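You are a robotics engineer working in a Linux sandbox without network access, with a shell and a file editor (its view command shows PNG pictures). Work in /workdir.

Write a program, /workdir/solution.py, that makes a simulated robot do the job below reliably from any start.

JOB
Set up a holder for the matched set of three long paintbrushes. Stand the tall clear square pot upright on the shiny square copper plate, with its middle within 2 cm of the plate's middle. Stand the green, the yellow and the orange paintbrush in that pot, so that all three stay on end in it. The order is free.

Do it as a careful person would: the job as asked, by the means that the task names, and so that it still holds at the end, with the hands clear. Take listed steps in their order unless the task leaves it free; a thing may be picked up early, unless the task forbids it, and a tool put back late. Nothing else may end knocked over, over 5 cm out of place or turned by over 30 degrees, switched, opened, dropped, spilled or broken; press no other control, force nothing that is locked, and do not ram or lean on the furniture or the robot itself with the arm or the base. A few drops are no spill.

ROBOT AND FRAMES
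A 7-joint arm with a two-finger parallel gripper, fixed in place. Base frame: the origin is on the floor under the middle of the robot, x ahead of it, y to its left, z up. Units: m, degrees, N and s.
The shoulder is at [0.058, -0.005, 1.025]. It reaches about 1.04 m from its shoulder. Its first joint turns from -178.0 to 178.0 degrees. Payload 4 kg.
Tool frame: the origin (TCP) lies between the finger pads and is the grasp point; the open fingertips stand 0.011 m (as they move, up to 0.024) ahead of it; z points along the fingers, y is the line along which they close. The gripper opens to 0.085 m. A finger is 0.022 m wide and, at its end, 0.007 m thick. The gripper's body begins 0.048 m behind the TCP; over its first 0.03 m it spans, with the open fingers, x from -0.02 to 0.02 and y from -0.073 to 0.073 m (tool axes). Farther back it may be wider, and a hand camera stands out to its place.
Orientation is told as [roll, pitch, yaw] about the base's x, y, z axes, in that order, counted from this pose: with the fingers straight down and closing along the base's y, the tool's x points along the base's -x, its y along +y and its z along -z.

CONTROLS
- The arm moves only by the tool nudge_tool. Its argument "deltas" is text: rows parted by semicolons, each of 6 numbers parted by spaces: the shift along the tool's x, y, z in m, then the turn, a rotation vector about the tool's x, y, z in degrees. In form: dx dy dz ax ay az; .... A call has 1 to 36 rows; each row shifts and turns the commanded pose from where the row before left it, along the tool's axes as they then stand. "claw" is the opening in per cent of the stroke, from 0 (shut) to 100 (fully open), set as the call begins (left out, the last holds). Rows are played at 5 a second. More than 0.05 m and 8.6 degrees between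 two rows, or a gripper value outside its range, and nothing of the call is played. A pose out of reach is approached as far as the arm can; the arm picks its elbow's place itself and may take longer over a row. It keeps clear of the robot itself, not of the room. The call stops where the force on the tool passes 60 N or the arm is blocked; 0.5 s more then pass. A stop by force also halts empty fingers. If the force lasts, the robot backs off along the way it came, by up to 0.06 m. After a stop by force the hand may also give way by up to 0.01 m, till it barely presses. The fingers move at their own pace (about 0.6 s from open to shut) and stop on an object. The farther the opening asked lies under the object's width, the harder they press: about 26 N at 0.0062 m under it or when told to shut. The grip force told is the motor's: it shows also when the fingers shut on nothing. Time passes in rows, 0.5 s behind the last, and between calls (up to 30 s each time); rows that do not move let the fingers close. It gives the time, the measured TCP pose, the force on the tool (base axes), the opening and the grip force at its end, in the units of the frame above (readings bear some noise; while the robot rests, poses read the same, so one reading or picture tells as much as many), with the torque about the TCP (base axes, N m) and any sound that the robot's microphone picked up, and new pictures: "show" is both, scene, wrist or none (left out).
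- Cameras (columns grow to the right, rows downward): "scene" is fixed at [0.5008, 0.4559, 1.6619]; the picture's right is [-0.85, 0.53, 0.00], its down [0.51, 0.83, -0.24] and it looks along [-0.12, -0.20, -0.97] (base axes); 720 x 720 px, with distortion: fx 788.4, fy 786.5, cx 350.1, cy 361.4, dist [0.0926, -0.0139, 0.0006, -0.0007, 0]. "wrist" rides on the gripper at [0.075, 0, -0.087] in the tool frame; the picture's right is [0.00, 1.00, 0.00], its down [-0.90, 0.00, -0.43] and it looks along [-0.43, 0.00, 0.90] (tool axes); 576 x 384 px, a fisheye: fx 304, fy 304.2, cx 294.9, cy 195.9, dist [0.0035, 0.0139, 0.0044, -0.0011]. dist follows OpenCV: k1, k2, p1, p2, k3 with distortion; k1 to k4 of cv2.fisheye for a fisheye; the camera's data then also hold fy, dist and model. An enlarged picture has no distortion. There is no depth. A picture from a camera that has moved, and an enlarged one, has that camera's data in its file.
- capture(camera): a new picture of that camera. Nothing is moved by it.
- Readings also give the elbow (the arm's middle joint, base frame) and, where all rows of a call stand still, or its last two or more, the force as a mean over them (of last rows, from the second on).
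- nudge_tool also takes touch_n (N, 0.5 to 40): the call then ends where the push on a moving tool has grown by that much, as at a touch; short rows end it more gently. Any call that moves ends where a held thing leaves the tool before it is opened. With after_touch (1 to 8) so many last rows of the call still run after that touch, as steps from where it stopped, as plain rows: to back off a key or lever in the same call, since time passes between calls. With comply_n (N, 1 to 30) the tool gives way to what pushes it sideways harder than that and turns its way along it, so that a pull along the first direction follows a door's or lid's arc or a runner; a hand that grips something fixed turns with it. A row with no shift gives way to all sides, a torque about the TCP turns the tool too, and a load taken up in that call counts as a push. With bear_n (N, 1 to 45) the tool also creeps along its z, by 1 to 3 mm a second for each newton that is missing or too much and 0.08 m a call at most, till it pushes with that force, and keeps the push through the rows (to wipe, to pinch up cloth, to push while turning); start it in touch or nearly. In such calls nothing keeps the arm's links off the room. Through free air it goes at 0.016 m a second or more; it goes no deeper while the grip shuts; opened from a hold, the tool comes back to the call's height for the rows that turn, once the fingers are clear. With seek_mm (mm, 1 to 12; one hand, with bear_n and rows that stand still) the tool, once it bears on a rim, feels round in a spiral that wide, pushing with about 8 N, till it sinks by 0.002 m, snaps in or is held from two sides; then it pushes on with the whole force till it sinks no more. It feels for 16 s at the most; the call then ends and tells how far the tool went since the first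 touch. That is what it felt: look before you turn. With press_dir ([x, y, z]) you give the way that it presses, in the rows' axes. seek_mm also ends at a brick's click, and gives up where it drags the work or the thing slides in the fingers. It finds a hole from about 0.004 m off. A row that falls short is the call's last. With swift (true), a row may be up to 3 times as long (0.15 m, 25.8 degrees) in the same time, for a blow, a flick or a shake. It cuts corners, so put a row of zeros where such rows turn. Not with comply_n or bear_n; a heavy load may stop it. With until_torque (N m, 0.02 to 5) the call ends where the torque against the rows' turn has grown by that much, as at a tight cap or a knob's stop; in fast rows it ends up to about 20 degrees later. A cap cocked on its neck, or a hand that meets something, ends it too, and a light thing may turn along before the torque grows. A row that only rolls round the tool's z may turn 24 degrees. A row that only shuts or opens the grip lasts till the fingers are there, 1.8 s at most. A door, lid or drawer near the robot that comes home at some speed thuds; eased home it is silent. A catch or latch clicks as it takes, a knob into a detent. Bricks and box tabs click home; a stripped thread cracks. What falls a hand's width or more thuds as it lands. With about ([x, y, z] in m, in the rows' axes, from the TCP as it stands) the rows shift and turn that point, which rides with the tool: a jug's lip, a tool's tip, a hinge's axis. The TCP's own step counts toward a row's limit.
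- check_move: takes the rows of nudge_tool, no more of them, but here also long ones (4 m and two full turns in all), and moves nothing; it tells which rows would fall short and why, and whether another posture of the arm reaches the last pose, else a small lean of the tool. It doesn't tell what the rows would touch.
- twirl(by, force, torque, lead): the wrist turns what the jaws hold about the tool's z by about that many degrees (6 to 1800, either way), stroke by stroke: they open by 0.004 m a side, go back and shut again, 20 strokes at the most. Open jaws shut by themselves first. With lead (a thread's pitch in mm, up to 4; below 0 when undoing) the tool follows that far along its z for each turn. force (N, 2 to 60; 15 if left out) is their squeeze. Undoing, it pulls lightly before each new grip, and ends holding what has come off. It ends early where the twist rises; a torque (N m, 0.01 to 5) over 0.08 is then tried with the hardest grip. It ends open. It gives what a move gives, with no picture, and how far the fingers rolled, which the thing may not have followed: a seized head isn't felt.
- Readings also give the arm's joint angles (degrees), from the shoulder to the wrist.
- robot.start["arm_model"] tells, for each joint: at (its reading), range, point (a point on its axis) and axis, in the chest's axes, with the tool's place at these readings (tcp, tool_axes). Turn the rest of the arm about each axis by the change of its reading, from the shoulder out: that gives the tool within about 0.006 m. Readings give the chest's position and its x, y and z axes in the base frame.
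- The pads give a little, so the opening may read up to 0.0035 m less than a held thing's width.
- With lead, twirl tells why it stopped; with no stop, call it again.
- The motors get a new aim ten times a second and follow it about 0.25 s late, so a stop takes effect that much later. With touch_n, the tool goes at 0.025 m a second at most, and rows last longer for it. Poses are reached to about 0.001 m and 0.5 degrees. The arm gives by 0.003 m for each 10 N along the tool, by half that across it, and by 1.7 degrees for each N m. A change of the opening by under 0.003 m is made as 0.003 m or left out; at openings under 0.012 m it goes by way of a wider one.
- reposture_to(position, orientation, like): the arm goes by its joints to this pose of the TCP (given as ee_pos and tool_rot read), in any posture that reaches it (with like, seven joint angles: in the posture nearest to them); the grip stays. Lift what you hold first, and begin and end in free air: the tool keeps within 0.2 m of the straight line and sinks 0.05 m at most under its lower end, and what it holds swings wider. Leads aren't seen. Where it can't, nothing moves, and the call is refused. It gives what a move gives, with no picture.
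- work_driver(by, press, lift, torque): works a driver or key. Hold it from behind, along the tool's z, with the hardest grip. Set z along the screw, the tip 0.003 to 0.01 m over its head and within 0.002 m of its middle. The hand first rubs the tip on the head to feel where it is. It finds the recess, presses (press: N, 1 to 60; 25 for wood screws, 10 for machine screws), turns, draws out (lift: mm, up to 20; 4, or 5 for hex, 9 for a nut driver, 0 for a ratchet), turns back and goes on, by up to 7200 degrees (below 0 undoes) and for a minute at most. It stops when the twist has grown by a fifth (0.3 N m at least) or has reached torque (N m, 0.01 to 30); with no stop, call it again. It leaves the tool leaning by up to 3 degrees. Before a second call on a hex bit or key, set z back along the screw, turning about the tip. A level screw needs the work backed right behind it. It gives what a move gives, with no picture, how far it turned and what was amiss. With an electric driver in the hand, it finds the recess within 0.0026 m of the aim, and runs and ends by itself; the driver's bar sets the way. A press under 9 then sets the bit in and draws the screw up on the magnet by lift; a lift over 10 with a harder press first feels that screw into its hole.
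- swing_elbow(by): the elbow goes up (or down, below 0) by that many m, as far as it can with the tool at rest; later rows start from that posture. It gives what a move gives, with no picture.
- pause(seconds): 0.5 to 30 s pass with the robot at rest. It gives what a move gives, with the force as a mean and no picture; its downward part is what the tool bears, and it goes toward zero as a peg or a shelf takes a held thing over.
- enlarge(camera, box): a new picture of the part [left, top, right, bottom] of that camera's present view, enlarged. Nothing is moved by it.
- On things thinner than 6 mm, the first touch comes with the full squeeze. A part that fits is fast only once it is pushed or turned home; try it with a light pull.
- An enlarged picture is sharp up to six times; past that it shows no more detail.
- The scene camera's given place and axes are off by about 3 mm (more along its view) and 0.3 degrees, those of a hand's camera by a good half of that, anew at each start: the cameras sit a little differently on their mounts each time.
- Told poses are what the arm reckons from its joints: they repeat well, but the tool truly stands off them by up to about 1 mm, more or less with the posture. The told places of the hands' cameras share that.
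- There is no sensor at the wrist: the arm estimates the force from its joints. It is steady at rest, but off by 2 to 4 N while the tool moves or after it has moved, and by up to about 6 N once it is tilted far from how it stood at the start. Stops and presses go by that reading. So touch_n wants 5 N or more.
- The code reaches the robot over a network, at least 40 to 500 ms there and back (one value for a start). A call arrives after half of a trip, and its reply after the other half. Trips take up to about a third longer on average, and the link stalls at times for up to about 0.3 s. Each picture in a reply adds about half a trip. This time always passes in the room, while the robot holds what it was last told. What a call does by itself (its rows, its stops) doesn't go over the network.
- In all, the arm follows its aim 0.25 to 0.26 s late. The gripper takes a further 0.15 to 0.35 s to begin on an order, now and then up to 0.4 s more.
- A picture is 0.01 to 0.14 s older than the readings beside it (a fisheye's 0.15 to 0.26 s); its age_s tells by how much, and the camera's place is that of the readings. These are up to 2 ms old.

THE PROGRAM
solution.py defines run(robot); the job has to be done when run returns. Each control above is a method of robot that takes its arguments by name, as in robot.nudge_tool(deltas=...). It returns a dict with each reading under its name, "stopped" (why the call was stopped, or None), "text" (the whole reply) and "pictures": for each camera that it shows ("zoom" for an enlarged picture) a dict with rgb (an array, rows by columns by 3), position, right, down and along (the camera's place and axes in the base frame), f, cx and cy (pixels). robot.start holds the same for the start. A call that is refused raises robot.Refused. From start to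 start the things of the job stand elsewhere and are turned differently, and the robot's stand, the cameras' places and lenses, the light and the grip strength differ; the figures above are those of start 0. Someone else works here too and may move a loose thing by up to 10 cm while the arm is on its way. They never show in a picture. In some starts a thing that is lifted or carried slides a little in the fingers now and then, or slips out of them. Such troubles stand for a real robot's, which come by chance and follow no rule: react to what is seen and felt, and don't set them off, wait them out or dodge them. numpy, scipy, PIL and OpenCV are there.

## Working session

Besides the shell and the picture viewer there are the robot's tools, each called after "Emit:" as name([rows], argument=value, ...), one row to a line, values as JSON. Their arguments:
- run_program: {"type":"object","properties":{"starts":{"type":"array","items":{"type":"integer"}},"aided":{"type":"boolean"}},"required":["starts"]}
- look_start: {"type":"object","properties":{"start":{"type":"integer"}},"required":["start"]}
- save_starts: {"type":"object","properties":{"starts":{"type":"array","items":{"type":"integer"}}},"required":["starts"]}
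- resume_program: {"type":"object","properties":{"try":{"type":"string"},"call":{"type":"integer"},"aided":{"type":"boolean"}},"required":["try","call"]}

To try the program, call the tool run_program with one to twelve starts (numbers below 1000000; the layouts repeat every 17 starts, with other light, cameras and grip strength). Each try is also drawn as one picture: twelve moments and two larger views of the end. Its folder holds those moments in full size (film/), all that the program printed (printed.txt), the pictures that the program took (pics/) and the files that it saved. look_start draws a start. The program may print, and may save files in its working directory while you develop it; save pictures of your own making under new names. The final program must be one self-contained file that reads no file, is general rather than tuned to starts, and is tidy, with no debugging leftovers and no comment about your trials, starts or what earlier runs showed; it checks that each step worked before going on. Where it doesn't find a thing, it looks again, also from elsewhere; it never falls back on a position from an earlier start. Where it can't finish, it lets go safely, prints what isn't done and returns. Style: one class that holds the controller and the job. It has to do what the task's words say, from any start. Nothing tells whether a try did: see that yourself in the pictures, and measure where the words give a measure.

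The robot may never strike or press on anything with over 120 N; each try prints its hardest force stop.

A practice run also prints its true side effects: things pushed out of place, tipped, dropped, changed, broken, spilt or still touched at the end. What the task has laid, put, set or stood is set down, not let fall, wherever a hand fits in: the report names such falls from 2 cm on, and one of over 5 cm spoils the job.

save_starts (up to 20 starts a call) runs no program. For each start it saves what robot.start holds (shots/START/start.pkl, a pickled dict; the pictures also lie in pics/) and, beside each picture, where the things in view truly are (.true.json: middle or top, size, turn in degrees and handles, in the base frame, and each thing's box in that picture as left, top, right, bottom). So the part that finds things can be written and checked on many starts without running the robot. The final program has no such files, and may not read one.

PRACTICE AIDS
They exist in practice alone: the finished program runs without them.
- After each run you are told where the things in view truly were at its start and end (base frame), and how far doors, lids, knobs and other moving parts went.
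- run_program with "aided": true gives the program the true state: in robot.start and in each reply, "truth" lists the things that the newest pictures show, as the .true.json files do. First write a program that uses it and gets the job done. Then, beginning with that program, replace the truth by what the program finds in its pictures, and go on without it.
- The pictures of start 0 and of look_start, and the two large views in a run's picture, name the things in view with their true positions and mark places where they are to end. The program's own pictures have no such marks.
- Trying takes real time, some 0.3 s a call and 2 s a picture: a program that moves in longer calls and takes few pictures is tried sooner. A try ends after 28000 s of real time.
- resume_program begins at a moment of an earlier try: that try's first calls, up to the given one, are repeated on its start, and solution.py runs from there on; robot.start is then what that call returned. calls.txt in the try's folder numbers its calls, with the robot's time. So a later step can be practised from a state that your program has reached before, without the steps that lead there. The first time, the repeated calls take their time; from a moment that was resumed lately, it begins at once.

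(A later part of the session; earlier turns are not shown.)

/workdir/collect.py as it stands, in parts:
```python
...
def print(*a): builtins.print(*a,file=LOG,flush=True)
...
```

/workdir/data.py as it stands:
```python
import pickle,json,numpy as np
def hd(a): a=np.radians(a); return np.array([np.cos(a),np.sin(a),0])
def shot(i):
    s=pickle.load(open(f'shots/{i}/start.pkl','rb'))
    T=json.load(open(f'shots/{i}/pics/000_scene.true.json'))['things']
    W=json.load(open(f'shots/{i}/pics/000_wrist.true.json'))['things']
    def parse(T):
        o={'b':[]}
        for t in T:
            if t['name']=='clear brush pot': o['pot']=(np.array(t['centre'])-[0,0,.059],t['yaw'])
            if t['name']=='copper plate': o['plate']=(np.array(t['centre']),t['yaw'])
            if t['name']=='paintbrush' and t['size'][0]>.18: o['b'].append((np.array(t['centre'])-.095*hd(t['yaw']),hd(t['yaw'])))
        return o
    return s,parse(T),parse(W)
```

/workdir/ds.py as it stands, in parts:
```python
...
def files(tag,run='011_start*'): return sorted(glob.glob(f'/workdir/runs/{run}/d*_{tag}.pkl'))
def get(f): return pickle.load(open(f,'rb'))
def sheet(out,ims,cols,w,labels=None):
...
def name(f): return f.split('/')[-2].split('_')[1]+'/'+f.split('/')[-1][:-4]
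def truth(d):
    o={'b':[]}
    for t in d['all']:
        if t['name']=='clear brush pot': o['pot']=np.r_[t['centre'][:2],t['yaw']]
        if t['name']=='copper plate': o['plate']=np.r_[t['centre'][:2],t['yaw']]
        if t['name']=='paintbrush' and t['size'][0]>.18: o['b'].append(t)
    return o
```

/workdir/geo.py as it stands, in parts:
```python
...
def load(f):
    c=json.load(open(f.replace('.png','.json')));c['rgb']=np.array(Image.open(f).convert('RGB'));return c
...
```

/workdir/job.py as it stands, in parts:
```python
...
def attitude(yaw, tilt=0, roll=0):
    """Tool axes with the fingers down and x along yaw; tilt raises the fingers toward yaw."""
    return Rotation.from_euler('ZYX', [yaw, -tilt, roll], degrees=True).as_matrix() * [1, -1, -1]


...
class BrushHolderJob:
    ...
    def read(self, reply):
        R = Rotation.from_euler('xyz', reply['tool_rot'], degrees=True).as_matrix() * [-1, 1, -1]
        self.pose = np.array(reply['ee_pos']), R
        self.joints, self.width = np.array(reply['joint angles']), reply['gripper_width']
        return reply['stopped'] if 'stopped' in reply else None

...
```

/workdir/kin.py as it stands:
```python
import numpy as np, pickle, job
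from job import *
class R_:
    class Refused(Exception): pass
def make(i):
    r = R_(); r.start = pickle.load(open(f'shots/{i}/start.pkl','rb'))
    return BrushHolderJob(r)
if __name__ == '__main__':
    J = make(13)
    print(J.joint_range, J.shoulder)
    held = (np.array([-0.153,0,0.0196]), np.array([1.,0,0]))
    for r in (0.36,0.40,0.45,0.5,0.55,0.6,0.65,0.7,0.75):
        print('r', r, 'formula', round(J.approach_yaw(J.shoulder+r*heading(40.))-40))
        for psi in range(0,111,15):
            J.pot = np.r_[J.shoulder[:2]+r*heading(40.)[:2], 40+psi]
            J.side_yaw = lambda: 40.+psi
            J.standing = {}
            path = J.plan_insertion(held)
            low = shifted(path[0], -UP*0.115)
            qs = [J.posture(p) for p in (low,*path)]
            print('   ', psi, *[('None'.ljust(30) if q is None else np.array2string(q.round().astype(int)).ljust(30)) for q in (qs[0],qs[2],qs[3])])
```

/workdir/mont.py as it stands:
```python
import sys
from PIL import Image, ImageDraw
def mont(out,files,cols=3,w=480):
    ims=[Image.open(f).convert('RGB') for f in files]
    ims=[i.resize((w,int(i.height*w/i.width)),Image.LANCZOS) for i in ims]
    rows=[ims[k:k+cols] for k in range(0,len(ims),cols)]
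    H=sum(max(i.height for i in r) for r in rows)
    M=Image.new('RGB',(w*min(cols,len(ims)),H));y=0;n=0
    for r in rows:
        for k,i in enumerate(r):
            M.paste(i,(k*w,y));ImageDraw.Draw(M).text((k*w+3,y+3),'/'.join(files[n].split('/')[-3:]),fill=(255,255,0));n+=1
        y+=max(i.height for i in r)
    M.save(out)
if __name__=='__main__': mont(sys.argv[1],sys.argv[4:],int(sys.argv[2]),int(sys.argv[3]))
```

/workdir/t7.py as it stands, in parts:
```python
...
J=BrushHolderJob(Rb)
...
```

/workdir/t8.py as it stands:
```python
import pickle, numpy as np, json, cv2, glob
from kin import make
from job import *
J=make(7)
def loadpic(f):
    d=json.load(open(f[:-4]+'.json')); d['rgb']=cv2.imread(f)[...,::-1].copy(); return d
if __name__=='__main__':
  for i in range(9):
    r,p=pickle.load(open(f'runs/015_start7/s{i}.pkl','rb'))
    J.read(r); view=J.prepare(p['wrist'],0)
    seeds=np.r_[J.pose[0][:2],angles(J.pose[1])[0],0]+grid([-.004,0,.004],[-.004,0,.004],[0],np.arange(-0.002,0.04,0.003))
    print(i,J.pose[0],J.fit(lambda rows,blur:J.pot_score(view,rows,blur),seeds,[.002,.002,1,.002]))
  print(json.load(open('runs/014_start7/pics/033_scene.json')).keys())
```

```bash
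cd /workdir && ls runs/016_start3/film; python3 mont.py v/a.png 3 600 runs/016_start3/pics/{070_scene,082_scene,087_scene,061_wrist,071_wrist,081_wrist}.png
```

```text
00_0s.png
01_43s.png
02_76s.png
03_119s.png
04_186s.png
05_260s.png
06_346s.png
07_431s.png
08_488s.png
09_544s.png
10_629s.png
11_744s.png
```

View /workdir/v/a.png

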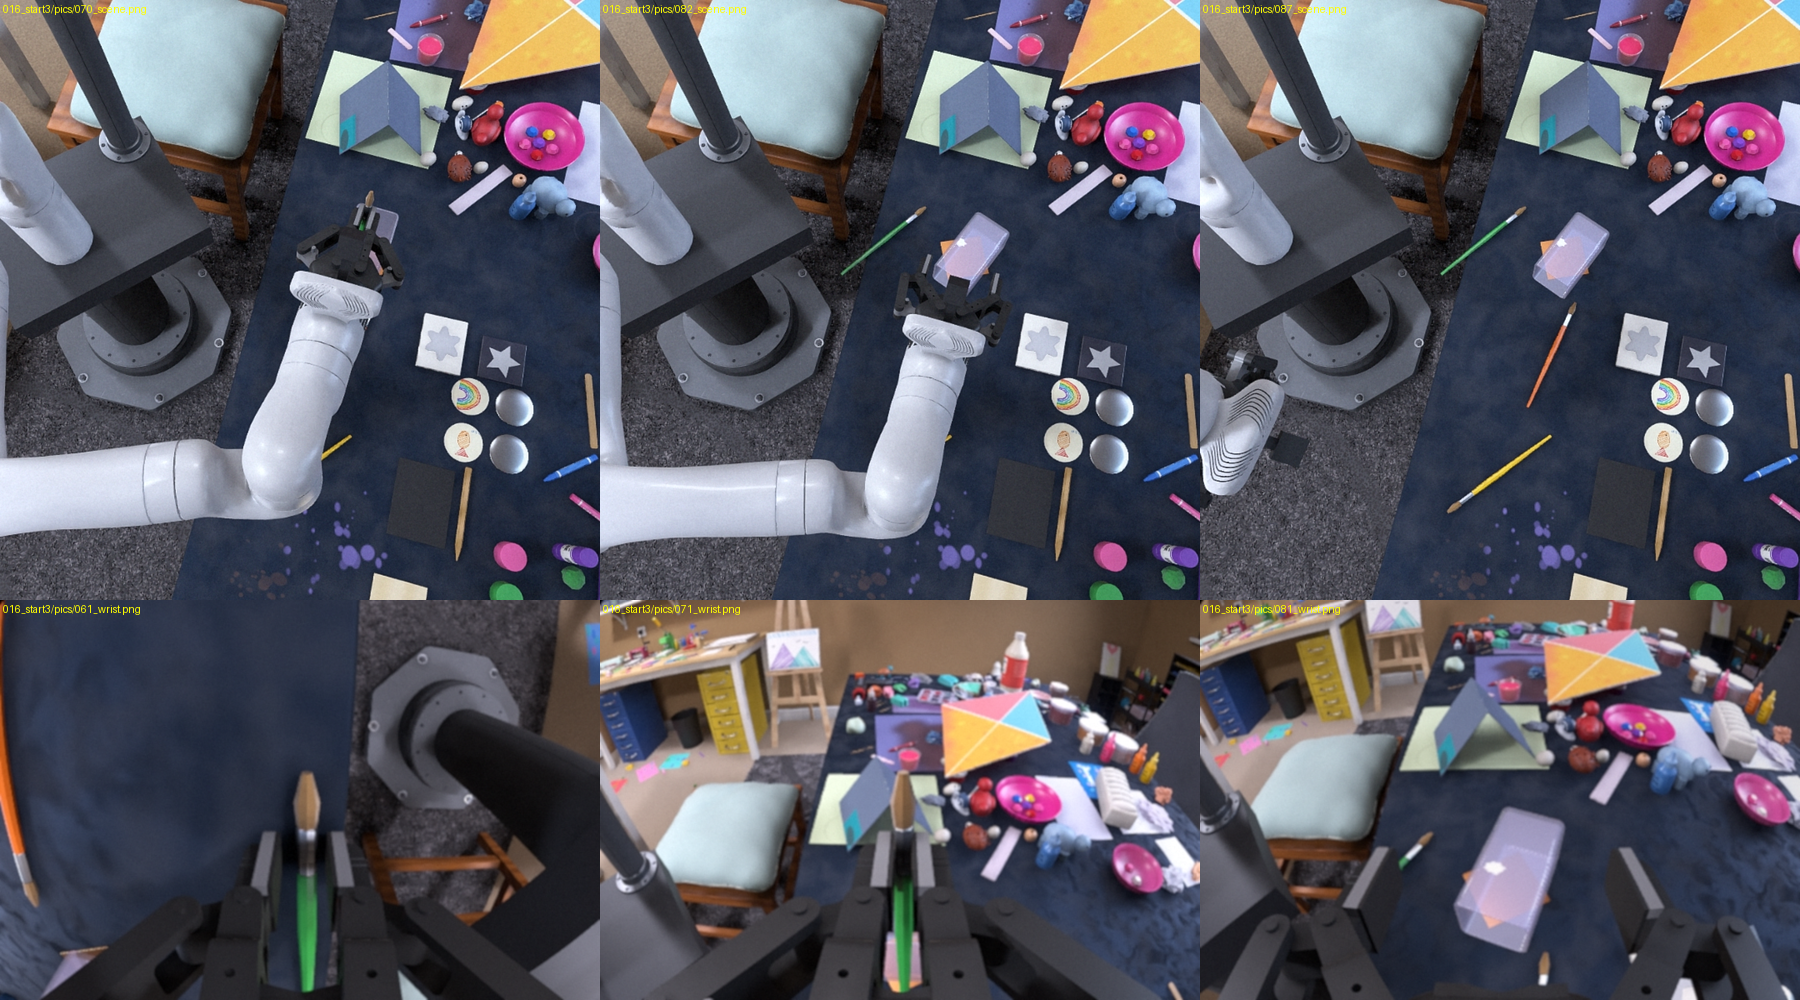

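```bash
cd /workdir && cat t7.py | sed -n 1,80p; python3 - <<'EOF'
import numpy as np
from kin import make
from data import shot
for i in range(0,57,4):
    s,_,_=shot(i); J=make(i); w=s['pictures']['wrist']; p,R=J.pose
    print(i,((np.array(w['position'])-p)@R).round(3),(np.array(w['along'])@R).round(2),round(w['f']),round(w['cy']),w['rgb'].shape)
EOF
```

```text
from job import *
from ds import *
from data import shot
import types
class Rb: start=shot(0)[0]
J=BrushHolderJob(Rb)
print('held')
o=[]
for f in files('lift')+files('carry'):
    d=get(f); T=truth(d)
    if d['width']<.007: continue
    t=min(T['b'],key=lambda t:np.linalg.norm(t['centre']-d['p'])); m=(t['centre']-d['p'])@d['R']
    w=J.prepare(d['pics']['wrist'],0); c=max(HUES,key=lambda c:np.nanmean(w[c][280:330,290:298])); J.pose=d['p'],d['R']
    (foot,ax),q=J.find_held(w,c,(None,np.array([1.,0,0]))); e=(foot+ax*.095-m)*1000
    o.append('%s%.2f a%.0f(%.0f,%.0f)'%(c[0],q,np.degrees(np.arctan2(-ax[2],ax[0])),e[0],e[2]))
print(' '.join(o))
for f in files('inspect'):
    d=get(f); T=truth(d); w,s=(J.prepare(d['pics'][c],0) for c in ('wrist','scene'))
    ps,_=J.find_pot(s,T['pot']); s['position'][:2]+=T['pot'][:2]-ps[:2]; J.pot=T['pot']; o=[]
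    for c in HUES:
        foot,axis,sc=J.find_standing([w,s],c); e=min(np.linalg.norm(foot+axis*.095-t['centre']) for t in T['b'])
        o.append('%s %.2f e%.0f'%(c[0],sc,e*1000))
    print(name(f)[5:],'n',sum(t['centre'][2]>.78 for t in T['b']),' | '.join(o))
for f in files('survey'):
    d=get(f); T=truth(d); s=J.prepare(d['pics']['scene'],0); J.pot,ps=J.find_pot(s); pl,sc=J.find_plate(s)
    print(name(f)[5:],'lying',sum(.7<t['centre'][2]<.78 for t in T['b']),'pot %.2f(%.0f) plate %.2f(%.0f) %.2f'%(ps,apart(J.pot,T['pot'])*1000,sc,apart(pl,T['plate'])*1000,J.find_plate(s,T['plate'])[1]),[round(J.find_lying(s,c)[1],2) for c in HUES])
0 [ 0.075  0.001 -0.088] [-0.43 -0.    0.9 ] 304 196 (384, 576, 3)
4 [ 0.075 -0.    -0.087] [-0.43 -0.    0.9 ] 304 196 (384, 576, 3)
8 [ 0.075  0.    -0.087] [-0.43 -0.    0.9 ] 304 196 (384, 576, 3)
12 [ 0.076 -0.    -0.088] [-0.43 -0.    0.9 ] 304 196 (384, 576, 3)
16 [ 0.075 -0.001 -0.087] [-0.43  0.    0.9 ] 304 196 (384, 576, 3)
20 [ 0.075  0.    -0.087] [-0.43 -0.    0.9 ] 304 196 (384, 576, 3)
24 [ 0.075 -0.001 -0.088] [-0.43  0.    0.9 ] 304 196 (384, 576, 3)
28 [ 0.075  0.001 -0.087] [-0.43  0.    0.9 ] 304 196 (384, 576, 3)
32 [ 0.075 -0.    -0.087] [-0.43  0.    0.9 ] 304 196 (384, 576, 3)
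36 [ 0.076  0.    -0.087] [-0.43 -0.    0.9 ] 304 196 (384, 576, 3)
40 [ 0.074  0.001 -0.087] [-0.43 -0.    0.9 ] 304 196 (384, 576, 3)
44 [ 0.075 -0.    -0.087] [-0.43  0.    0.9 ] 304 196 (384, 576, 3)
48 [ 0.075  0.    -0.088] [-0.43  0.    0.9 ] 304 196 (384, 576, 3)
52 [ 0.075  0.001 -0.087] [-0.43  0.    0.9 ] 304 196 (384, 576, 3)
56 [ 0.075  0.    -0.087] [-0.43 -0.    0.9 ] 304 196 (384, 576, 3)
```

```bash
cd /workdir && cat > heldset.py <<'EOF'
import json, glob, re, numpy as np, cv2
from job import *
from t8 import loadpic
def held_items(pattern):
    out=[]
    for run in sorted(glob.glob(pattern)):
        try: log=open(run+'/log.txt').read().split('\n')
        except FileNotFoundError: continue
        last=None; entries=[]
        for l in log:
            m=re.match(r't (\S+) \[(.*?)\] \[(.*?)\] w (\S+)',l)
            if m: last=(np.array(m[2].split(),float),np.array(m[3].split(),float),float(m[4]))
            if 'find_held' in l: entries.append((last,re.search(r"'(\w+)'",l)[1],l.strip()))
        pics=[(f,json.load(open(f[:-4]+'.json'))) for f in sorted(glob.glob(run+'/pics/*wrist.png'))]
        used=set()
        for (p,a,w),c,l in entries:
            R=attitude(*a); cam=p+R@[0.075,0,-0.087]
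            d=[np.linalg.norm(np.array(j['position'])-cam)+(9 if f in used else 0) for f,j in pics]
            i=next(k for k in range(len(d)) if d[k]<min(d)+0.004); used.add(pics[i][0])
            out.append(dict(run=run,file=pics[i][0],prev=pics[i-1][0],p=p,R=R,colour=c,line=l,w=w))
    return out
if __name__=='__main__':
    import ds
    it=held_items('runs/01[246]_start*')
    ims=[loadpic(i['file'])['rgb'][120:,230:360] for i in it]
    for i in it: print(i['file'],i['line'][10:110])
    ds.sheet('v/held.png',ims,13,140,[i['run'][6:].replace('start','')+' '+i['line'].split('[')[3].split(']')[0].split()[-1] for i in it])
EOF
python3 heldset.py
```

```text
runs/012_start0/pics/054_wrist.png ['yellow'] (([-0.1518 -0.      0.0192], [ 1.      0.     -0.0004]), 0.8689) 0.2s
runs/012_start0/pics/090_wrist.png ['orange'] (([-0.1527 -0.      0.0219], [ 0.9999  0.     -0.0159]), 0.8151) 0.2s
runs/012_start0/pics/126_wrist.png ['green'] (([-0.153  -0.      0.0194], [ 1.      0.     -0.0006]), 0.8449) 0.2s
runs/014_start13/pics/055_wrist.png ['orange'] (([-0.1579  0.      0.0223], [ 0.9999  0.     -0.0138]), 0.7991) 0.2s
runs/014_start13/pics/092_wrist.png ['yellow'] (([-0.1535  0.      0.0213], [ 0.9999  0.     -0.0118]), 0.9253) 0.2s
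runs/014_start13/pics/158_wrist.png ['green'] (([-0.1534  0.      0.0265], [ 0.9991  0.     -0.0423]), 0.9297) 0.2s
runs/014_start2/pics/054_wrist.png ['green'] (([-0.1523  0.      0.0216], [ 1.      0.     -0.0099]), 0.9433) 0.2s
runs/014_start2/pics/107_wrist.png ['orange'] (([-0.1529  0.      0.0191], [ 1.      0.     -0.0004]), 0.7698) 0.2s
runs/014_start2/pics/141_wrist.png ['yellow'] (([-0.154   0.      0.0224], [ 0.9999  0.     -0.0165]), 0.8826) 0.2s
runs/014_start7/pics/055_wrist.png ['yellow'] (([-0.1502 -0.      0.0222], [ 0.9999  0.     -0.0161]), 0.8824) 0.2s
runs/014_start7/pics/092_wrist.png ['orange'] (([-0.1532 -0.      0.02  ], [ 1.      0.     -0.0007]), 0.9051) 0.2s
runs/014_start7/pics/128_wrist.png ['green'] (([-0.1521 -0.      0.0212], [ 1.      0.     -0.0053]), 0.8890) 0.2s
runs/014_start9/pics/055_wrist.png ['yellow'] (([-0.1531 -0.      0.0242], [ 0.9996  0.     -0.0272]), 0.8924) 0.2s
runs/014_start9/pics/092_wrist.png ['green'] (([-0.1533 -0.      0.0202], [ 1.      0.     -0.0043]), 0.9296) 0.2s
runs/014_start9/pics/128_wrist.png ['orange'] (([-0.154  -0.      0.0231], [ 0.9999  0.     -0.0172]), 0.8166) 0.2s
runs/016_start1/pics/093_wrist.png ['green'] (([-0.1526 -0.      0.0435], [ 0.9888  0.     -0.1491]), 0.9179) 0.2s
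runs/016_start1/pics/152_wrist.png ['yellow'] (([-0.154  0.     0.023], [ 0.9998  0.     -0.0175]), 0.8800) 0.2s
runs/016_start1/pics/186_wrist.png ['orange'] (([-0.154   0.      0.0216], [ 1.      0.     -0.0069]), 0.8624) 0.2s
runs/016_start3/pics/071_wrist.png ['green'] (([-0.1488 -0.      0.0462], [ 0.9852  0.     -0.1714]), 0.8580) 0.2s
runs/016_start4/pics/071_wrist.png ['orange'] (([-0.1584 -0.      0.0258], [ 0.9995  0.     -0.0317]), 0.8855) 0.2s
runs/016_start4/pics/107_wrist.png ['green'] (([-0.1553 -0.      0.0196], [ 1.      0.     -0.0027]), 0.9329) 0.2s
runs/016_start4/pics/144_wrist.png ['yellow'] (([-0.1533 -0.      0.0245], [ 0.9995  0.     -0.0322]), 0.9149) 0.3s
runs/016_start5/pics/100_wrist.png ['green'] (([-0.1459  0.      0.0468], [ 0.9833  0.     -0.1823]), 0.8483) 0.3s
runs/016_start5/pics/187_wrist.png ['yellow'] (([-0.1501  0.      0.0483], [ 0.9821  0.     -0.1885]), 0.8469) 0.2s
runs/016_start5/pics/240_wrist.png ['orange'] (([-0.1546  0.      0.0219], [ 0.9999  0.     -0.0119]), 0.7725) 0.2s
runs/016_start6/pics/096_wrist.png ['orange'] (([-0.1524 -0.      0.0199], [ 1.      0.     -0.0002]), 0.7766) 0.2s
runs/016_start6/pics/132_wrist.png ['yellow'] (([-0.1535 -0.      0.0216], [ 1.      0.     -0.0062]), 0.8361) 0.2s
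runs/016_start6/pics/165_wrist.png ['green'] (([-0.1486 -0.      0.045 ], [ 0.9865  0.     -0.1637]), 0.8886) 0.2s
runs/016_start7/pics/073_wrist.png ['yellow'] (([-0.1523 -0.      0.025 ], [ 0.9995  0.     -0.0308]), 0.8673) 0.2s
runs/016_start7/pics/109_wrist.png ['orange'] (([-0.1614 -0.      0.0206], [ 1.      0.     -0.0063]), -0.0142) 0.3s
runs/016_start7/pics/157_wrist.png ['green'] (([-0.1521 -0.      0.0216], [ 1.      0.     -0.0099]), 0.8863) 0.2s
runs/016_start7/pics/189_wrist.png ['orange'] (([-0.1481 -0.      0.0627], [ 0.9598  0.     -0.2807]), 0.6946) 0.2s
```

View /workdir/v/held.png

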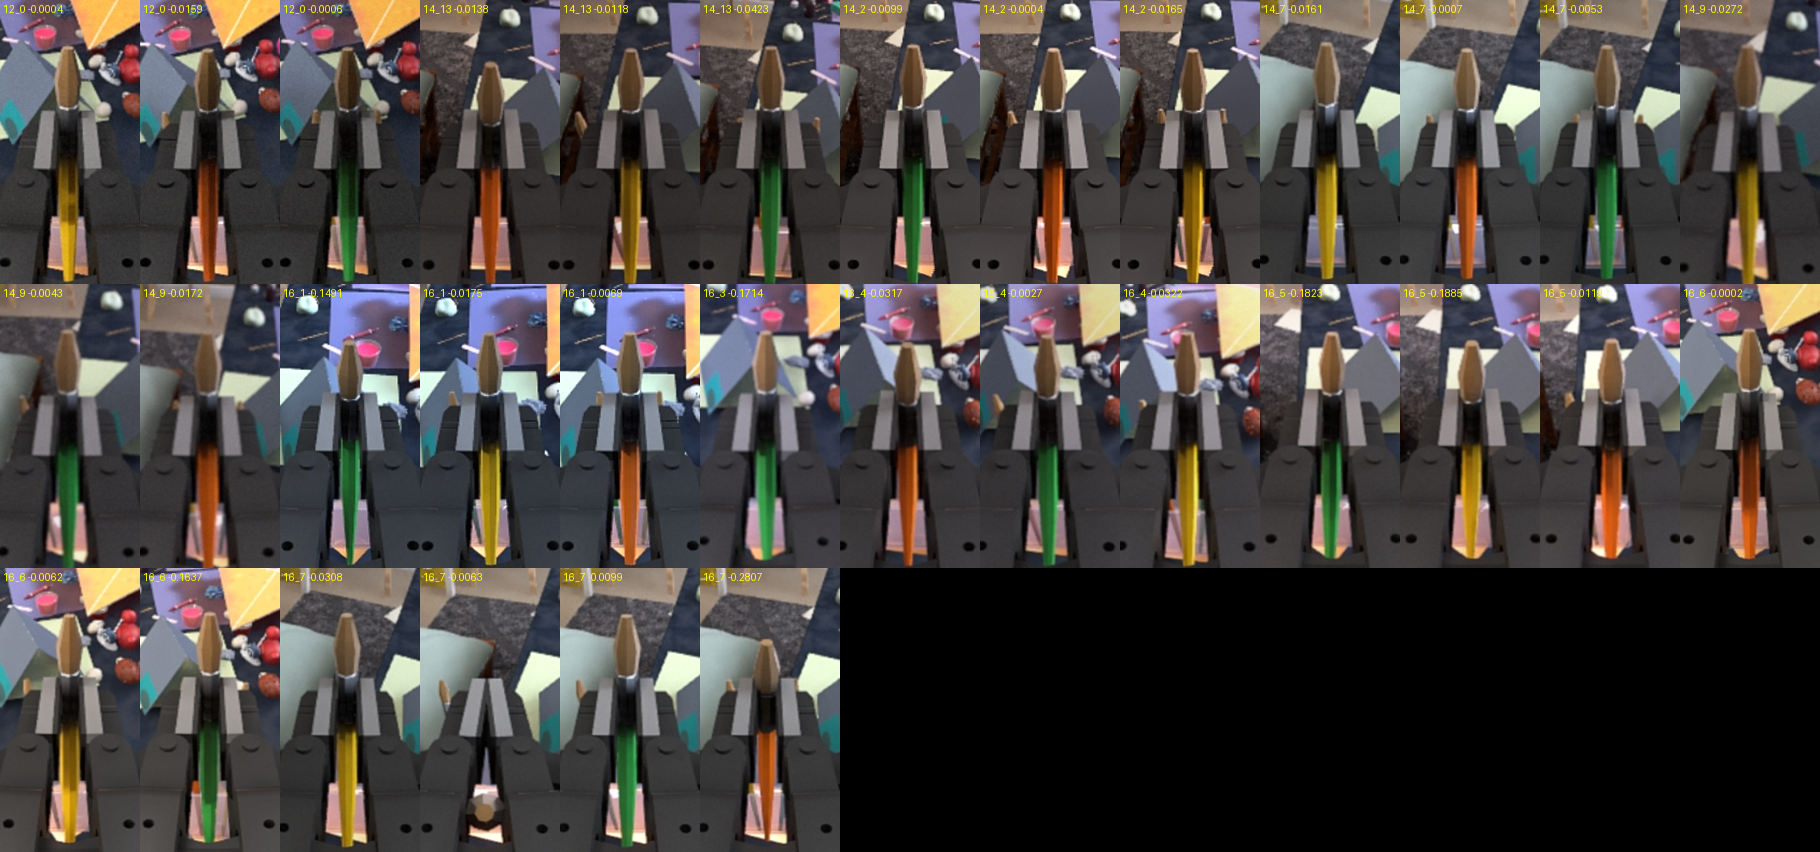

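```bash
cd /workdir && python3 - <<'EOF'
from job import *
from ds import *
for f in sorted(files('lift')+files('carry')+files('down')):
    d=get(f); T=truth(d)
    if d['width']<.007 or d['width']>.012: continue
    t=min(T['b'],key=lambda t:np.linalg.norm(t['centre']-d['p'])); m=(t['centre']-d['p'])@d['R']
    print(name(f),d['width'],(m*1000).round(1),end=' | ')
EOF
echo; grep -n -B9 -A14 "does not sit" runs/016_start7/log.txt | cut -c1-190;  grep -n -B8 -A3 "slipped" runs/016_start7/log.txt | cut -c1-190; grep -n -B6 -A9 "0.2807" runs/016_start7/log.txt | cut -c1-190
```

```text
start13/d10_lift 0.0084 [-57.3   0.3  20.7] | start13/d21_lift 0.0092 [-59.5   0.   55.7] | start13/d25_lift 0.0088 [-64.7  -0.8  40.2] | start13/d26_carry 0.0088 [-62.8  -0.3  43.4] | start13/d27_down 0.0088 [-63.1  -0.3  41.7] | start14/d19_lift 0.0083 [-57.4  -0.4  29.8] | start14/d20_carry 0.0083 [-57.6   0.8  30. ] | start14/d21_down 0.0083 [-57.6   0.4  29.8] | start14/d26_lift 0.0083 [-56.   -0.1  37.1] | start14/d27_carry 0.0083 [-56.    0.4  37.6] | start14/d28_down 0.0083 [-55.3   0.2  36.9] | start15/d10_lift 0.0084 [-57.6   0.2  20.9] | start15/d11_carry 0.0084 [-57.3  -0.1  20.7] | start15/d12_down 0.0084 [-57.1  -0.4  20.7] | start15/d17_lift 0.0084 [-56.8   0.3  29.4] | start15/d18_carry 0.0084 [-56.7  -0.3  29.6] | start15/d19_down 0.0084 [-56.9  -0.2  29.1] | start15/d24_lift 0.0084 [-55.   -0.1  37.9] | start15/d25_carry 0.0084 [-55.    0.6  37.8] | start15/d26_down 0.0084 [-55.2   0.3  37.6] | start16/d10_lift 0.0086 [-57.   -0.4  21.2] | start16/d11_carry 0.0086 [-57.3  -0.2  21.5] | start16/d12_down 0.0086 [-57.2   0.   21.1] | start16/d17_lift 0.0086 [-56.3  -0.2  29.8] | start16/d18_carry 0.0086 [-56.3   0.1  29.6] | start16/d19_down 0.0086 [-56.8   0.2  29.9] | start16/d24_lift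 0.0086 [-55.1  -0.6  37.9] | start18/d14_lift 0.0085 [-58.5   0.4  29.2] | start18/d15_carry 0.0085 [-57.8   0.1  29.8] | start18/d16_down 0.0085 [-58.2  -0.5  30. ] | start18/d25_lift 0.0085 [-55.6   0.3  38.3] | start18/d26_carry 0.0085 [-55.2   0.2  37.2] | start18/d27_down 0.0085 [-55.1  -0.1  37.3] | start25/d10_lift 0.0084 [-58.7   1.   21.4] | start25/d11_carry 0.0084 [-59.   -0.7  22.7] | start25/d12_down 0.0084 [-58.   -1.   22.4] | start25/d17_lift 0.0084 [-58.2   0.5  29.6] | start25/d18_carry 0.0084 [-59.4  -0.4  31. ] | start25/d19_down 0.0084 [-59.1  -0.3  31.2] | start25/d24_lift 0.0084 [-57.5   0.5  30.3] | start25/d25_carry 0.0084 [-58.9  -0.5  32.9] | start25/d26_down 0.0084 [-58.9  -0.6  32.7] | 
106-    find_lying ['orange', 0.012] ([  0.5386   0.321  146.1467], 0.9007) 0.2s
107-t 165.8 [0.4909 0.3542 0.7452] [146.   0.   0.] w 0.0085 q [ 38  53  -2  82   2  45 105] F [-0.9, -1.4, 0.9] 
108-t 167.4 [0.4906 0.3542 0.7631] [146.  -0.  -0.] w 0.0085 q [ 38  51  -2  82   2  46 105] F [-0.3, 0.3, 2.9] 
109-t 170.3 [0.4407 0.3675 0.7621] [105.  -0.   0.] w 0.0085 q [ 49  49   9  88 -10  44  69] F [-0.1, -2.0, -0.4] 
110-t 174.4 [0.4804 0.2422 0.8959] [96. 75.  9.] w 0.0045 q [-25  63 -33  94 -45  66 137] F [1.9, -2.5, 0.1] 
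111-t 178.5 [0.2943 0.331  1.0107] [143.  75.  10.] w 0.0045 q [  0  55 -40  85 -31  91 124] F [1.2, -1.0, 2.4] 
112-    find_pot [0.11] ([ 0.211   0.3598 62.1995], 0.8481) 0.6s
113-    find_pot [0.004] ([ 0.211   0.3597 62.0391], 0.8490) 0.1s
114-    find_held ['orange'] (([-0.1614 -0.      0.0206], [ 1.      0.     -0.0063]), -0.0142) 0.3s
115:SETBACK the orange brush does not sit in the fingers as it should
116-t 188.2 [0.4414 0.3675 0.7624] [105.  -0.   0.] w 0.004 q [ 49  49   9  88 -10  44  69] F [0.2, -1.5, 0.2] 
117-t 190.3 [0.4406 0.3674 0.7441] [105.  -0.   0.] w 0.004 q [ 49  51   9  89 -10  42  69] F [1.4, -0.7, 1.7] 
118-    feel [0.003] 0.0009 0.0s
119-t 192.0 [0.4406 0.3674 0.7444] [105.  -0.   0.] w 0.0135 q [ 49  51   9  89 -10  42  69] F [0.9, -1.6, 1.9] 
120-t 195.3 [0.4399 0.3664 1.0208] [105.  -0.   0.] w 0.014 q [51 31 12 69 -6 81 66] F [-1.0, -1.9, 0.5] 
121-t 199.1 [ 0.4133 -0.0735  1.0201] [40.  0.  0.] w 0.014 q [-10   9   2 102   0  69  53] F [0.6, -0.4, 1.0] 
122-t 200.7 [ 0.4138 -0.0726  1.0201] [40.  0.  0.] w 0.014 q [-10   9   2 102   0  69  52] F [1.5, -0.5, 0.1] 
123-    find_pot [] ([ 0.2112  0.3598 62.0053], 0.8457) 0.1s
124-    find_plate [] ([ 0.2139  0.3571 46.6736], 0.8206) 0.3s
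125-    find_lying ['green'] ([ 0.554   0.1025 -5.425 ], 0.8958) 0.2s
126-    find_lying ['yellow'] ([  0.8109   0.2544 -45.287 ], 0.4897) 0.2s
127-    find_lying ['orange'] ([  0.4538   0.3132 103.9977], 0.9411) 0.4s
128-    choose_brush_grasp ['orange'] ((0.1530, 0, 0), True) 0.0s
129-t 204.4 [ 0.414  -0.0721  1.0203] [40. -0. -0.] w 0.0605 q [-10   9   2 101   0  70  52] F [-1.1, -0.1, -0.2] 
137-    feel [] 0.0003 0.0s
138-t 219.1 [0.4374 0.3691 0.7453] [104.   0.   0.] w 0.0192 q [43 50 -2 89  2 40 58] F [0.7, -0.7, 0.6] 
139-    feel [0.002] 0.0009 0.0s
140-    find_lying ['orange', 0.012] ([  0.4507   0.313  103.2678], 0.9177) 0.2s
141-t 221.5 [0.4374 0.3692 0.7455] [104.   0.   0.] w 0.0085 q [43 50 -2 89  2 40 58] F [0.7, -0.7, 0.7] 
142-t 222.9 [0.4369 0.3706 0.762 ] [104.  -0.   0.] w 0.0085 q [43 49 -2 89  2 43 58] F [0.2, -1.4, 0.0] 
143-t 224.8 [0.5067 0.3119 0.7633] [95.  0. -0.] w 0.0 q [34 50 -1 85  1 45 60] F [-0.1, -3.5, 0.1] stopped in row 6: the held thing left the tool; the commanded pose is 
144-SETBACK stopped in row 6: the held thing left the tool; the commanded pose is now the measured one
145:SETBACK the orange brush slipped out of the fingers
146-t 226.5 [0.5064 0.3118 0.7633] [95.  0. -0.] w 0.01 q [34 50 -1 85  1 45 60] F [0.0, -2.8, 0.1] 
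147-t 229.8 [0.5062 0.3116 1.0208] [95.  0. -0.] w 0.01 q [33 34 -3 65  2 82 59] F [1.8, -0.7, 0.5] 
148-t 232.9 [ 0.4135 -0.0735  1.0201] [40.  0.  0.] w 0.01 q [-11   9   1 102   0  69  53] F [0.9, -2.5, 1.4] 
212-t 326.9 [0.4883 0.3304 0.7625] [98. -0.  0.] w 0.0085 q [36 50 -2 86  2 44 59] F [-0.9, -0.5, 0.1] 
213-t 328.8 [0.4402 0.3676 0.7632] [105.  -0.   0.] w 0.0085 q [42 49 -2 89  3 43 59] F [3.2, -1.4, -0.1] 
214-t 332.9 [0.4752 0.24   0.8945] [106.  75.  -1.] w 0.0085 q [-36  73 -55  95 -23  54 123] F [2.1, -1.3, 1.2] 
215-t 336.8 [0.2875 0.319  1.0111] [152.  75.   0.] w 0.0085 q [-12  64 -62  89 -17  82 113] F [1.8, -1.4, 0.6] 
216-    find_pot [0.11] ([ 0.2112  0.3597 61.7134], 0.8501) 0.6s
217-    find_pot [0.004] ([ 0.2112  0.3597 61.7707], 0.8499) 0.1s
218:    find_held ['orange'] (([-0.1481 -0.      0.0627], [ 0.9598  0.     -0.2807]), 0.6946) 0.2s
219-t 341.5 [0.1965 0.3677 1.0168] [152.  58.  -0.] w 0.0085 q [ -5  48 -65 101 -17  65 106] F [1.3, -0.6, -0.2] 
220-t 347.4 [0.2038 0.3633 0.893 ] [152.  58.   0.] w 0.0085 q [ -1  60 -56 106 -11  53 114] F [1.7, -1.0, 1.4] 
221-    feel [] 0.0007 0.0s
222-t 349.2 [0.2027 0.3644 0.8859] [152.  59.   0.] w 0.0085 q [ -1  62 -56 106 -10  53 115] F [-0.1, -0.7, 7.3] 
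223-    feel [0.002] 0.0030 0.0s
224-t 351.4 [0.2026 0.3644 0.8859] [152.  59.   0.] w 0.0195 q [ -1  61 -56 106 -10  53 115] F [1.0, -1.3, 0.8] 
225-t 353.4 [0.2415 0.344  0.9094] [152.  59.   0.] w 0.0195 q [ -5  60 -56 100 -10  61 115] F [1.4, -2.0, 1.3] 
226-t 355.3 [0.3079 0.3079 0.9137] [153.  70.  -1.] w 0.0195 q [-10  70 -56  87  -9  78 119] F [1.2, -0.4, 0.9] 
227-t 357.3 [0.3077 0.308  0.9138] [153.  70.  -1.] w 0.0853 q [-10  70 -56  87  -9  78 119] F [1.2, -0.4, 1.0] 
```

```bash
cd /workdir && sed -n 14,70p runs/016_start5/log.txt | cut -c1-180; echo; grep -B12 -A3 -m1 "SETBACK" runs/016_start1/log.txt | cut -c1-180; grep -B8 -A2 "slipped" runs/016_start1/log.txt | cut -c1-180
```

```text
t 24.5 [0.358  0.5388 1.02  ] [69. -0.  0.] w 0.0853 q [61 46 -1 42  1 92  8] F [-1.1, -0.9, -0.8] 
t 26.7 [0.3676 0.5556 0.9032] [69. -0.  0.] w 0.0853 q [60 52 -1 52  1 76  8] F [-1.6, -0.4, -1.2] 
    find_pot [] ([ 0.3711  0.5521 68.5794], 0.7666) 0.1s
t 28.8 [0.371  0.5522 0.9032] [69.  0. -0.] w 0.0853 q [60 51 -1 53  1 76  8] F [-0.6, 0.5, 0.2] 
t 33.5 [0.3705 0.5518 0.8138] [68. -0.  0.] w 0.0853 q [60 56 -2 59  2 65  7] F [0.1, 0.6, 1.4] 
    feel [] 0.0010 0.0s
    find_pot [0.012] ([ 0.3705  0.5492 68.5074], 0.6290) 0.1s
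t 36.1 [0.3706 0.5519 0.8141] [69. -0. -0.] w 0.0659 q [60 56 -2 59  2 65  7] F [-0.3, 0.5, 1.5] 
    find_pot_height [] -0.0015 0.1s
t 38.5 [0.3713 0.5521 0.8307] [69. -0.  0.] w 0.0659 q [60 55 -2 58  2 67  7] F [-0.7, -0.9, -1.2] 
t 40.3 [0.3591 0.5174 0.8326] [55.  0.  0.] w 0.0659 q [61 50  3 69 -2 61 -3] F [-0.2, 1.8, 2.6] 
    find_pot_height [] -0.0030 0.1s
t 42.9 [0.3588 0.5171 0.8477] [55. -0.  0.] w 0.0659 q [61 49  3 68 -2 63 -3] F [-1.1, -0.5, -1.6] 
t 44.2 [0.3529 0.4991 0.85  ] [48. -0.  0.] w 0.0659 q [62 47  4 73 -4 61 -8] F [-0.9, 1.0, -1.5] 
    find_pot_height [] 0.0148 0.1s
t 46.3 [0.347  0.4822 0.8502] [42.  0.  0.] w 0.0659 q [ 62  44   6  78  -5  58 -14] F [-0.2, 0.6, -1.1] 
    find_pot_height [] 0.0074 0.1s
SETBACK the pot is sliding out of the fingers
t 49.2 [0.3473 0.4821 0.8419] [42. -0. -0.] w 0.0659 q [ 62  45   6  78  -5  57 -14] F [-1.3, -1.0, -0.1] stopped in row 6: the force on the tool changed by as much as was aske
    feel [0.003] 0.0289 0.0s
t 50.9 [0.3473 0.4822 0.8419] [42. -0. -0.] w 0.0848 q [ 62  45   6  78  -5  57 -14] F [-1.3, -0.7, -0.1] 
t 53.6 [0.3461 0.4808 1.0198] [42.  0.  0.] w 0.0848 q [ 62  36   5  61  -3  83 -15] F [0.6, -0.1, -0.6] 
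t 58.1 [ 0.4135 -0.0733  1.02  ] [40.  0.  0.] w 0.0848 q [-11   9   2 102   0  69  52] F [-0.1, 0.4, -0.7] 
t 59.7 [ 0.4136 -0.0723  1.0203] [40. -0.  0.] w 0.0848 q [-11   9   1 102   0  69  52] F [-1.1, -0.5, -0.8] 
    find_pot [] ([ 0.3713  0.5301 40.9972], 0.0361) 0.1s
    find_pot [] ([ 0.341   0.4891 43.3945], 0.8629) 1.0s
    find_plate [] ([ 0.3181  0.4139 93.8059], 0.9651) 0.6s
t 63.6 [ 0.4136 -0.0724  1.0203] [40. -0.  0.] w 0.0848 q [-11   9   1 102   0  69  52] F [-1.0, -0.5, -0.9] 
t 67.8 [0.318  0.4143 1.0203] [58.  5.  0.] w 0.0848 q [56 22 -2 83  1 70 -1] F [-1.1, -0.3, -0.2] 
t 69.7 [0.3186 0.4131 0.9495] [58.  5.  0.] w 0.0848 q [56 26 -3 92  1 57 -1] F [-1.6, 0.2, -0.6] 
    find_plate [] ([0.3225 0.4114 6.5962], 0.9356) 0.0s
    choose_pot_grasp [] (43.3945, 0) 0.0s
t 72.2 [0.3173 0.4105 1.0208] [58.  5.  0.] w 0.0848 q [56 21 -3 85  1 68 -1] F [0.2, 0.8, -1.8] 
t 74.6 [0.3411 0.4892 1.0203] [43.  0. -0.] w 0.0848 q [ 60  37   0  59   0  84 -17] F [-1.3, 0.4, -1.0] 
t 76.8 [0.3406 0.4888 0.9026] [44. -0.  0.] w 0.0848 q [ 60  41   0  73   0  66 -16] F [0.3, 0.4, 0.3] 
    find_pot [] ([ 0.3458  0.4835 41.5221], 0.7580) 0.1s
t 78.8 [0.3461 0.4831 0.9039] [41.  0. -0.] w 0.0848 q [ 59  41   0  74   0  65 -18] F [-0.6, 0.4, -0.8] 
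t 83.6 [0.3461 0.4836 0.8121] [41. -0.  0.] w 0.0848 q [ 59  48   0  79   0  54 -18] F [-1.5, 0.4, 0.0] 
    feel [] 0.0010 0.0s
    find_pot [0.012] ([ 0.3438  0.4809 41.338 ], 0.5840) 0.1s
t 86.0 [0.346  0.4833 0.8121] [42. -0.  0.] w 0.0664 q [ 59  48   0  79   0  54 -17] F [-1.3, 0.2, 0.6] 
    find_pot_height [] -0.0011 0.1s
t 88.5 [0.3456 0.4839 0.8314] [41.  0. -0.] w 0.0664 q [ 59  46   0  78   0  56 -18] F [-1.7, 0.1, -1.7] 
t 89.9 [0.3458 0.4829 0.831 ] [41.  0. -0.] w 0.0664 q [ 59  46   0  79   0  55 -18] F [-1.4, 0.9, -0.8] 
    find_pot_height [] 0.0183 0.1s
t 92.1 [0.34   0.4655 0.8309] [42.  0. -0.] w 0.0664 q [ 59  44   0  83   0  53 -18] F [-0.7, -0.4, -1.1] 
    find_pot_height [] 0.0181 0.1s
t 94.4 [0.3344 0.4482 0.8318] [42. -0.  0.] w 0.0664 q [ 58  42  -1  87   0  52 -16] F [-1.1, 0.3, -1.2] 
    find_pot_height [] 0.0183 0.1s
t 96.6 [0.3281 0.4286 0.8319] [42. -0. -0.] w 0.0664 q [ 58  40  -1  91   1  49 -17] F [-1.4, 0.0, -1.7] 
    find_pot_height [] 0.0189 0.1s
t 98.8 [0.3229 0.4113 0.8308] [42.  0. -0.] w 0.0664 q [ 57  38  -1  95   1  47 -16] F [-0.1, 1.0, -1.1] 
    find_pot_height [] 0.0175 0.1s
t 103.6 [0.3223 0.4114 0.8139] [42.  0.  0.] w 0.0664 q [ 57  40  -1  96   1  44 -16] F [-1.7, 0.2, 0.3] stopped in row 14: the force on the tool changed by as much as was ask
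    feel [0.0015] 0.0039 0.0s
t 105.5 [0.3224 0.4115 0.8139] [42. -0.  0.] w 0.0853 q [ 57  40  -1  96   1  44 -16] F [-1.6, 0.2, 0.4] 
t 107.7 [0.3226 0.4117 0.9039] [42.  0.  0.] w 0.0853 q [ 56  32  -2  90   1  58 -16] F [-0.5, 0.3, -0.2] 

    find_pot [] ([ 0.352   0.3867 26.4431], 0.9454) 0.9s
    find_plate [] ([0.2944 0.4688 3.8362], 0.9817) 0.2s
    tint [] 0.082705975 0.0s
t 12.5 [ 0.4139 -0.0727  1.0202] [40.  0.  0.] w 0.0851 q [ -9   9   3 102  -1  70  52] F [-1.0, 2.9, -1.0] 
t 17.2 [0.2939 0.4689 1.0197] [64.  5. -0.] w 0.0851 q [63 27 -1 76  1 72  0] F [-0.1, 1.1, -2.1] 
t 19.3 [0.295  0.4688 0.9504] [64.  5. -0.] w 0.0851 q [62 30 -2 84  1 61  0] F [0.2, 0.9, -0.1] 
    find_plate [] ([ 0.2955  0.4681 94.2526], 0.9905) 0.0s
    choose_pot_grasp [] (26.4431, 0) 0.0s
t 21.9 [0.293  0.4656 1.0201] [64.  5. -0.] w 0.0851 q [62 27 -2 77  1 72  0] F [-0.1, 1.6, -1.7] 
t 24.5 [0.352  0.3863 1.0202] [26.  0.  0.] w 0.0851 q [ 52  25  -1  79   0  76 -26] F [-1.4, 2.0, -0.6] 
t 26.7 [0.3521 0.3866 0.9026] [26. -0. -0.] w 0.0851 q [ 52  32  -1  91   1  58 -27] F [-1.7, 1.7, -0.4] 
    find_pot [] ([ 0.3244  0.3648 57.5163], 0.1801) 0.1s
SETBACK the pot is not where it was seen
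t 29.8 [0.3521 0.3867 1.0207] [26. -0. -0.] w 0.0851 q [ 52  26  -1  78   1  76 -27] F [-0.8, 2.1, -1.6] 
t 35.0 [ 0.4137 -0.0728  1.0201] [40.  0. -0.] w 0.0851 q [-12   9   0 102   0  69  52] F [-0.6, 1.1, -1.7] 
t 36.6 [ 0.4136 -0.0735  1.02  ] [40. -0.  0.] w 0.0851 q [-12   9   0 102   0  69  52] F [0.3, 1.0, -1.4] 
    feel [] 0.0005 0.0s
t 205.4 [0.5662 0.1927 0.7446] [-126.    0.   -0.] w 0.0192 q [  22   52    2   86   -2   43 -145] F [-0.8, 1.7, 0.5] 
    feel [0.002] 0.0002 0.0s
    find_lying ['yellow', 0.012] ([  0.5996   0.24   234.3657], 0.9525) 0.2s
t 208.5 [0.5663 0.1926 0.7448] [-126.    0.   -0.] w 0.0084 q [  22   52    2   86   -2   43 -145] F [-1.0, 1.7, 0.4] 
t 210.1 [0.5658 0.1925 0.7623] [-126.   -0.    0.] w 0.0084 q [  22   50    2   86   -2   44 -145] F [-1.5, 1.7, -0.3] 
t 212.8 [0.5391 0.2083 0.7629] [-94.   0.   0.] w 0.0 q [  19   48   -7   90    8   42 -124] F [-1.8, 1.0, -0.6] stopped in row 9: the held thing left the tool; the commanded pose 
SETBACK stopped in row 9: the held thing left the tool; the commanded pose is now the measured one
SETBACK the yellow brush slipped out of the fingers
t 214.6 [0.5391 0.2083 0.7627] [-94.   0.   0.] w 0.0101 q [  19   48   -7   90    8   42 -124] F [-1.0, 0.8, -0.3] 
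t 217.9 [0.5384 0.209  1.0195] [-94.   0.   0.] w 0.0101 q [  19   31   -8   70    5   80 -121] F [-0.7, 1.7, -1.1] 
```

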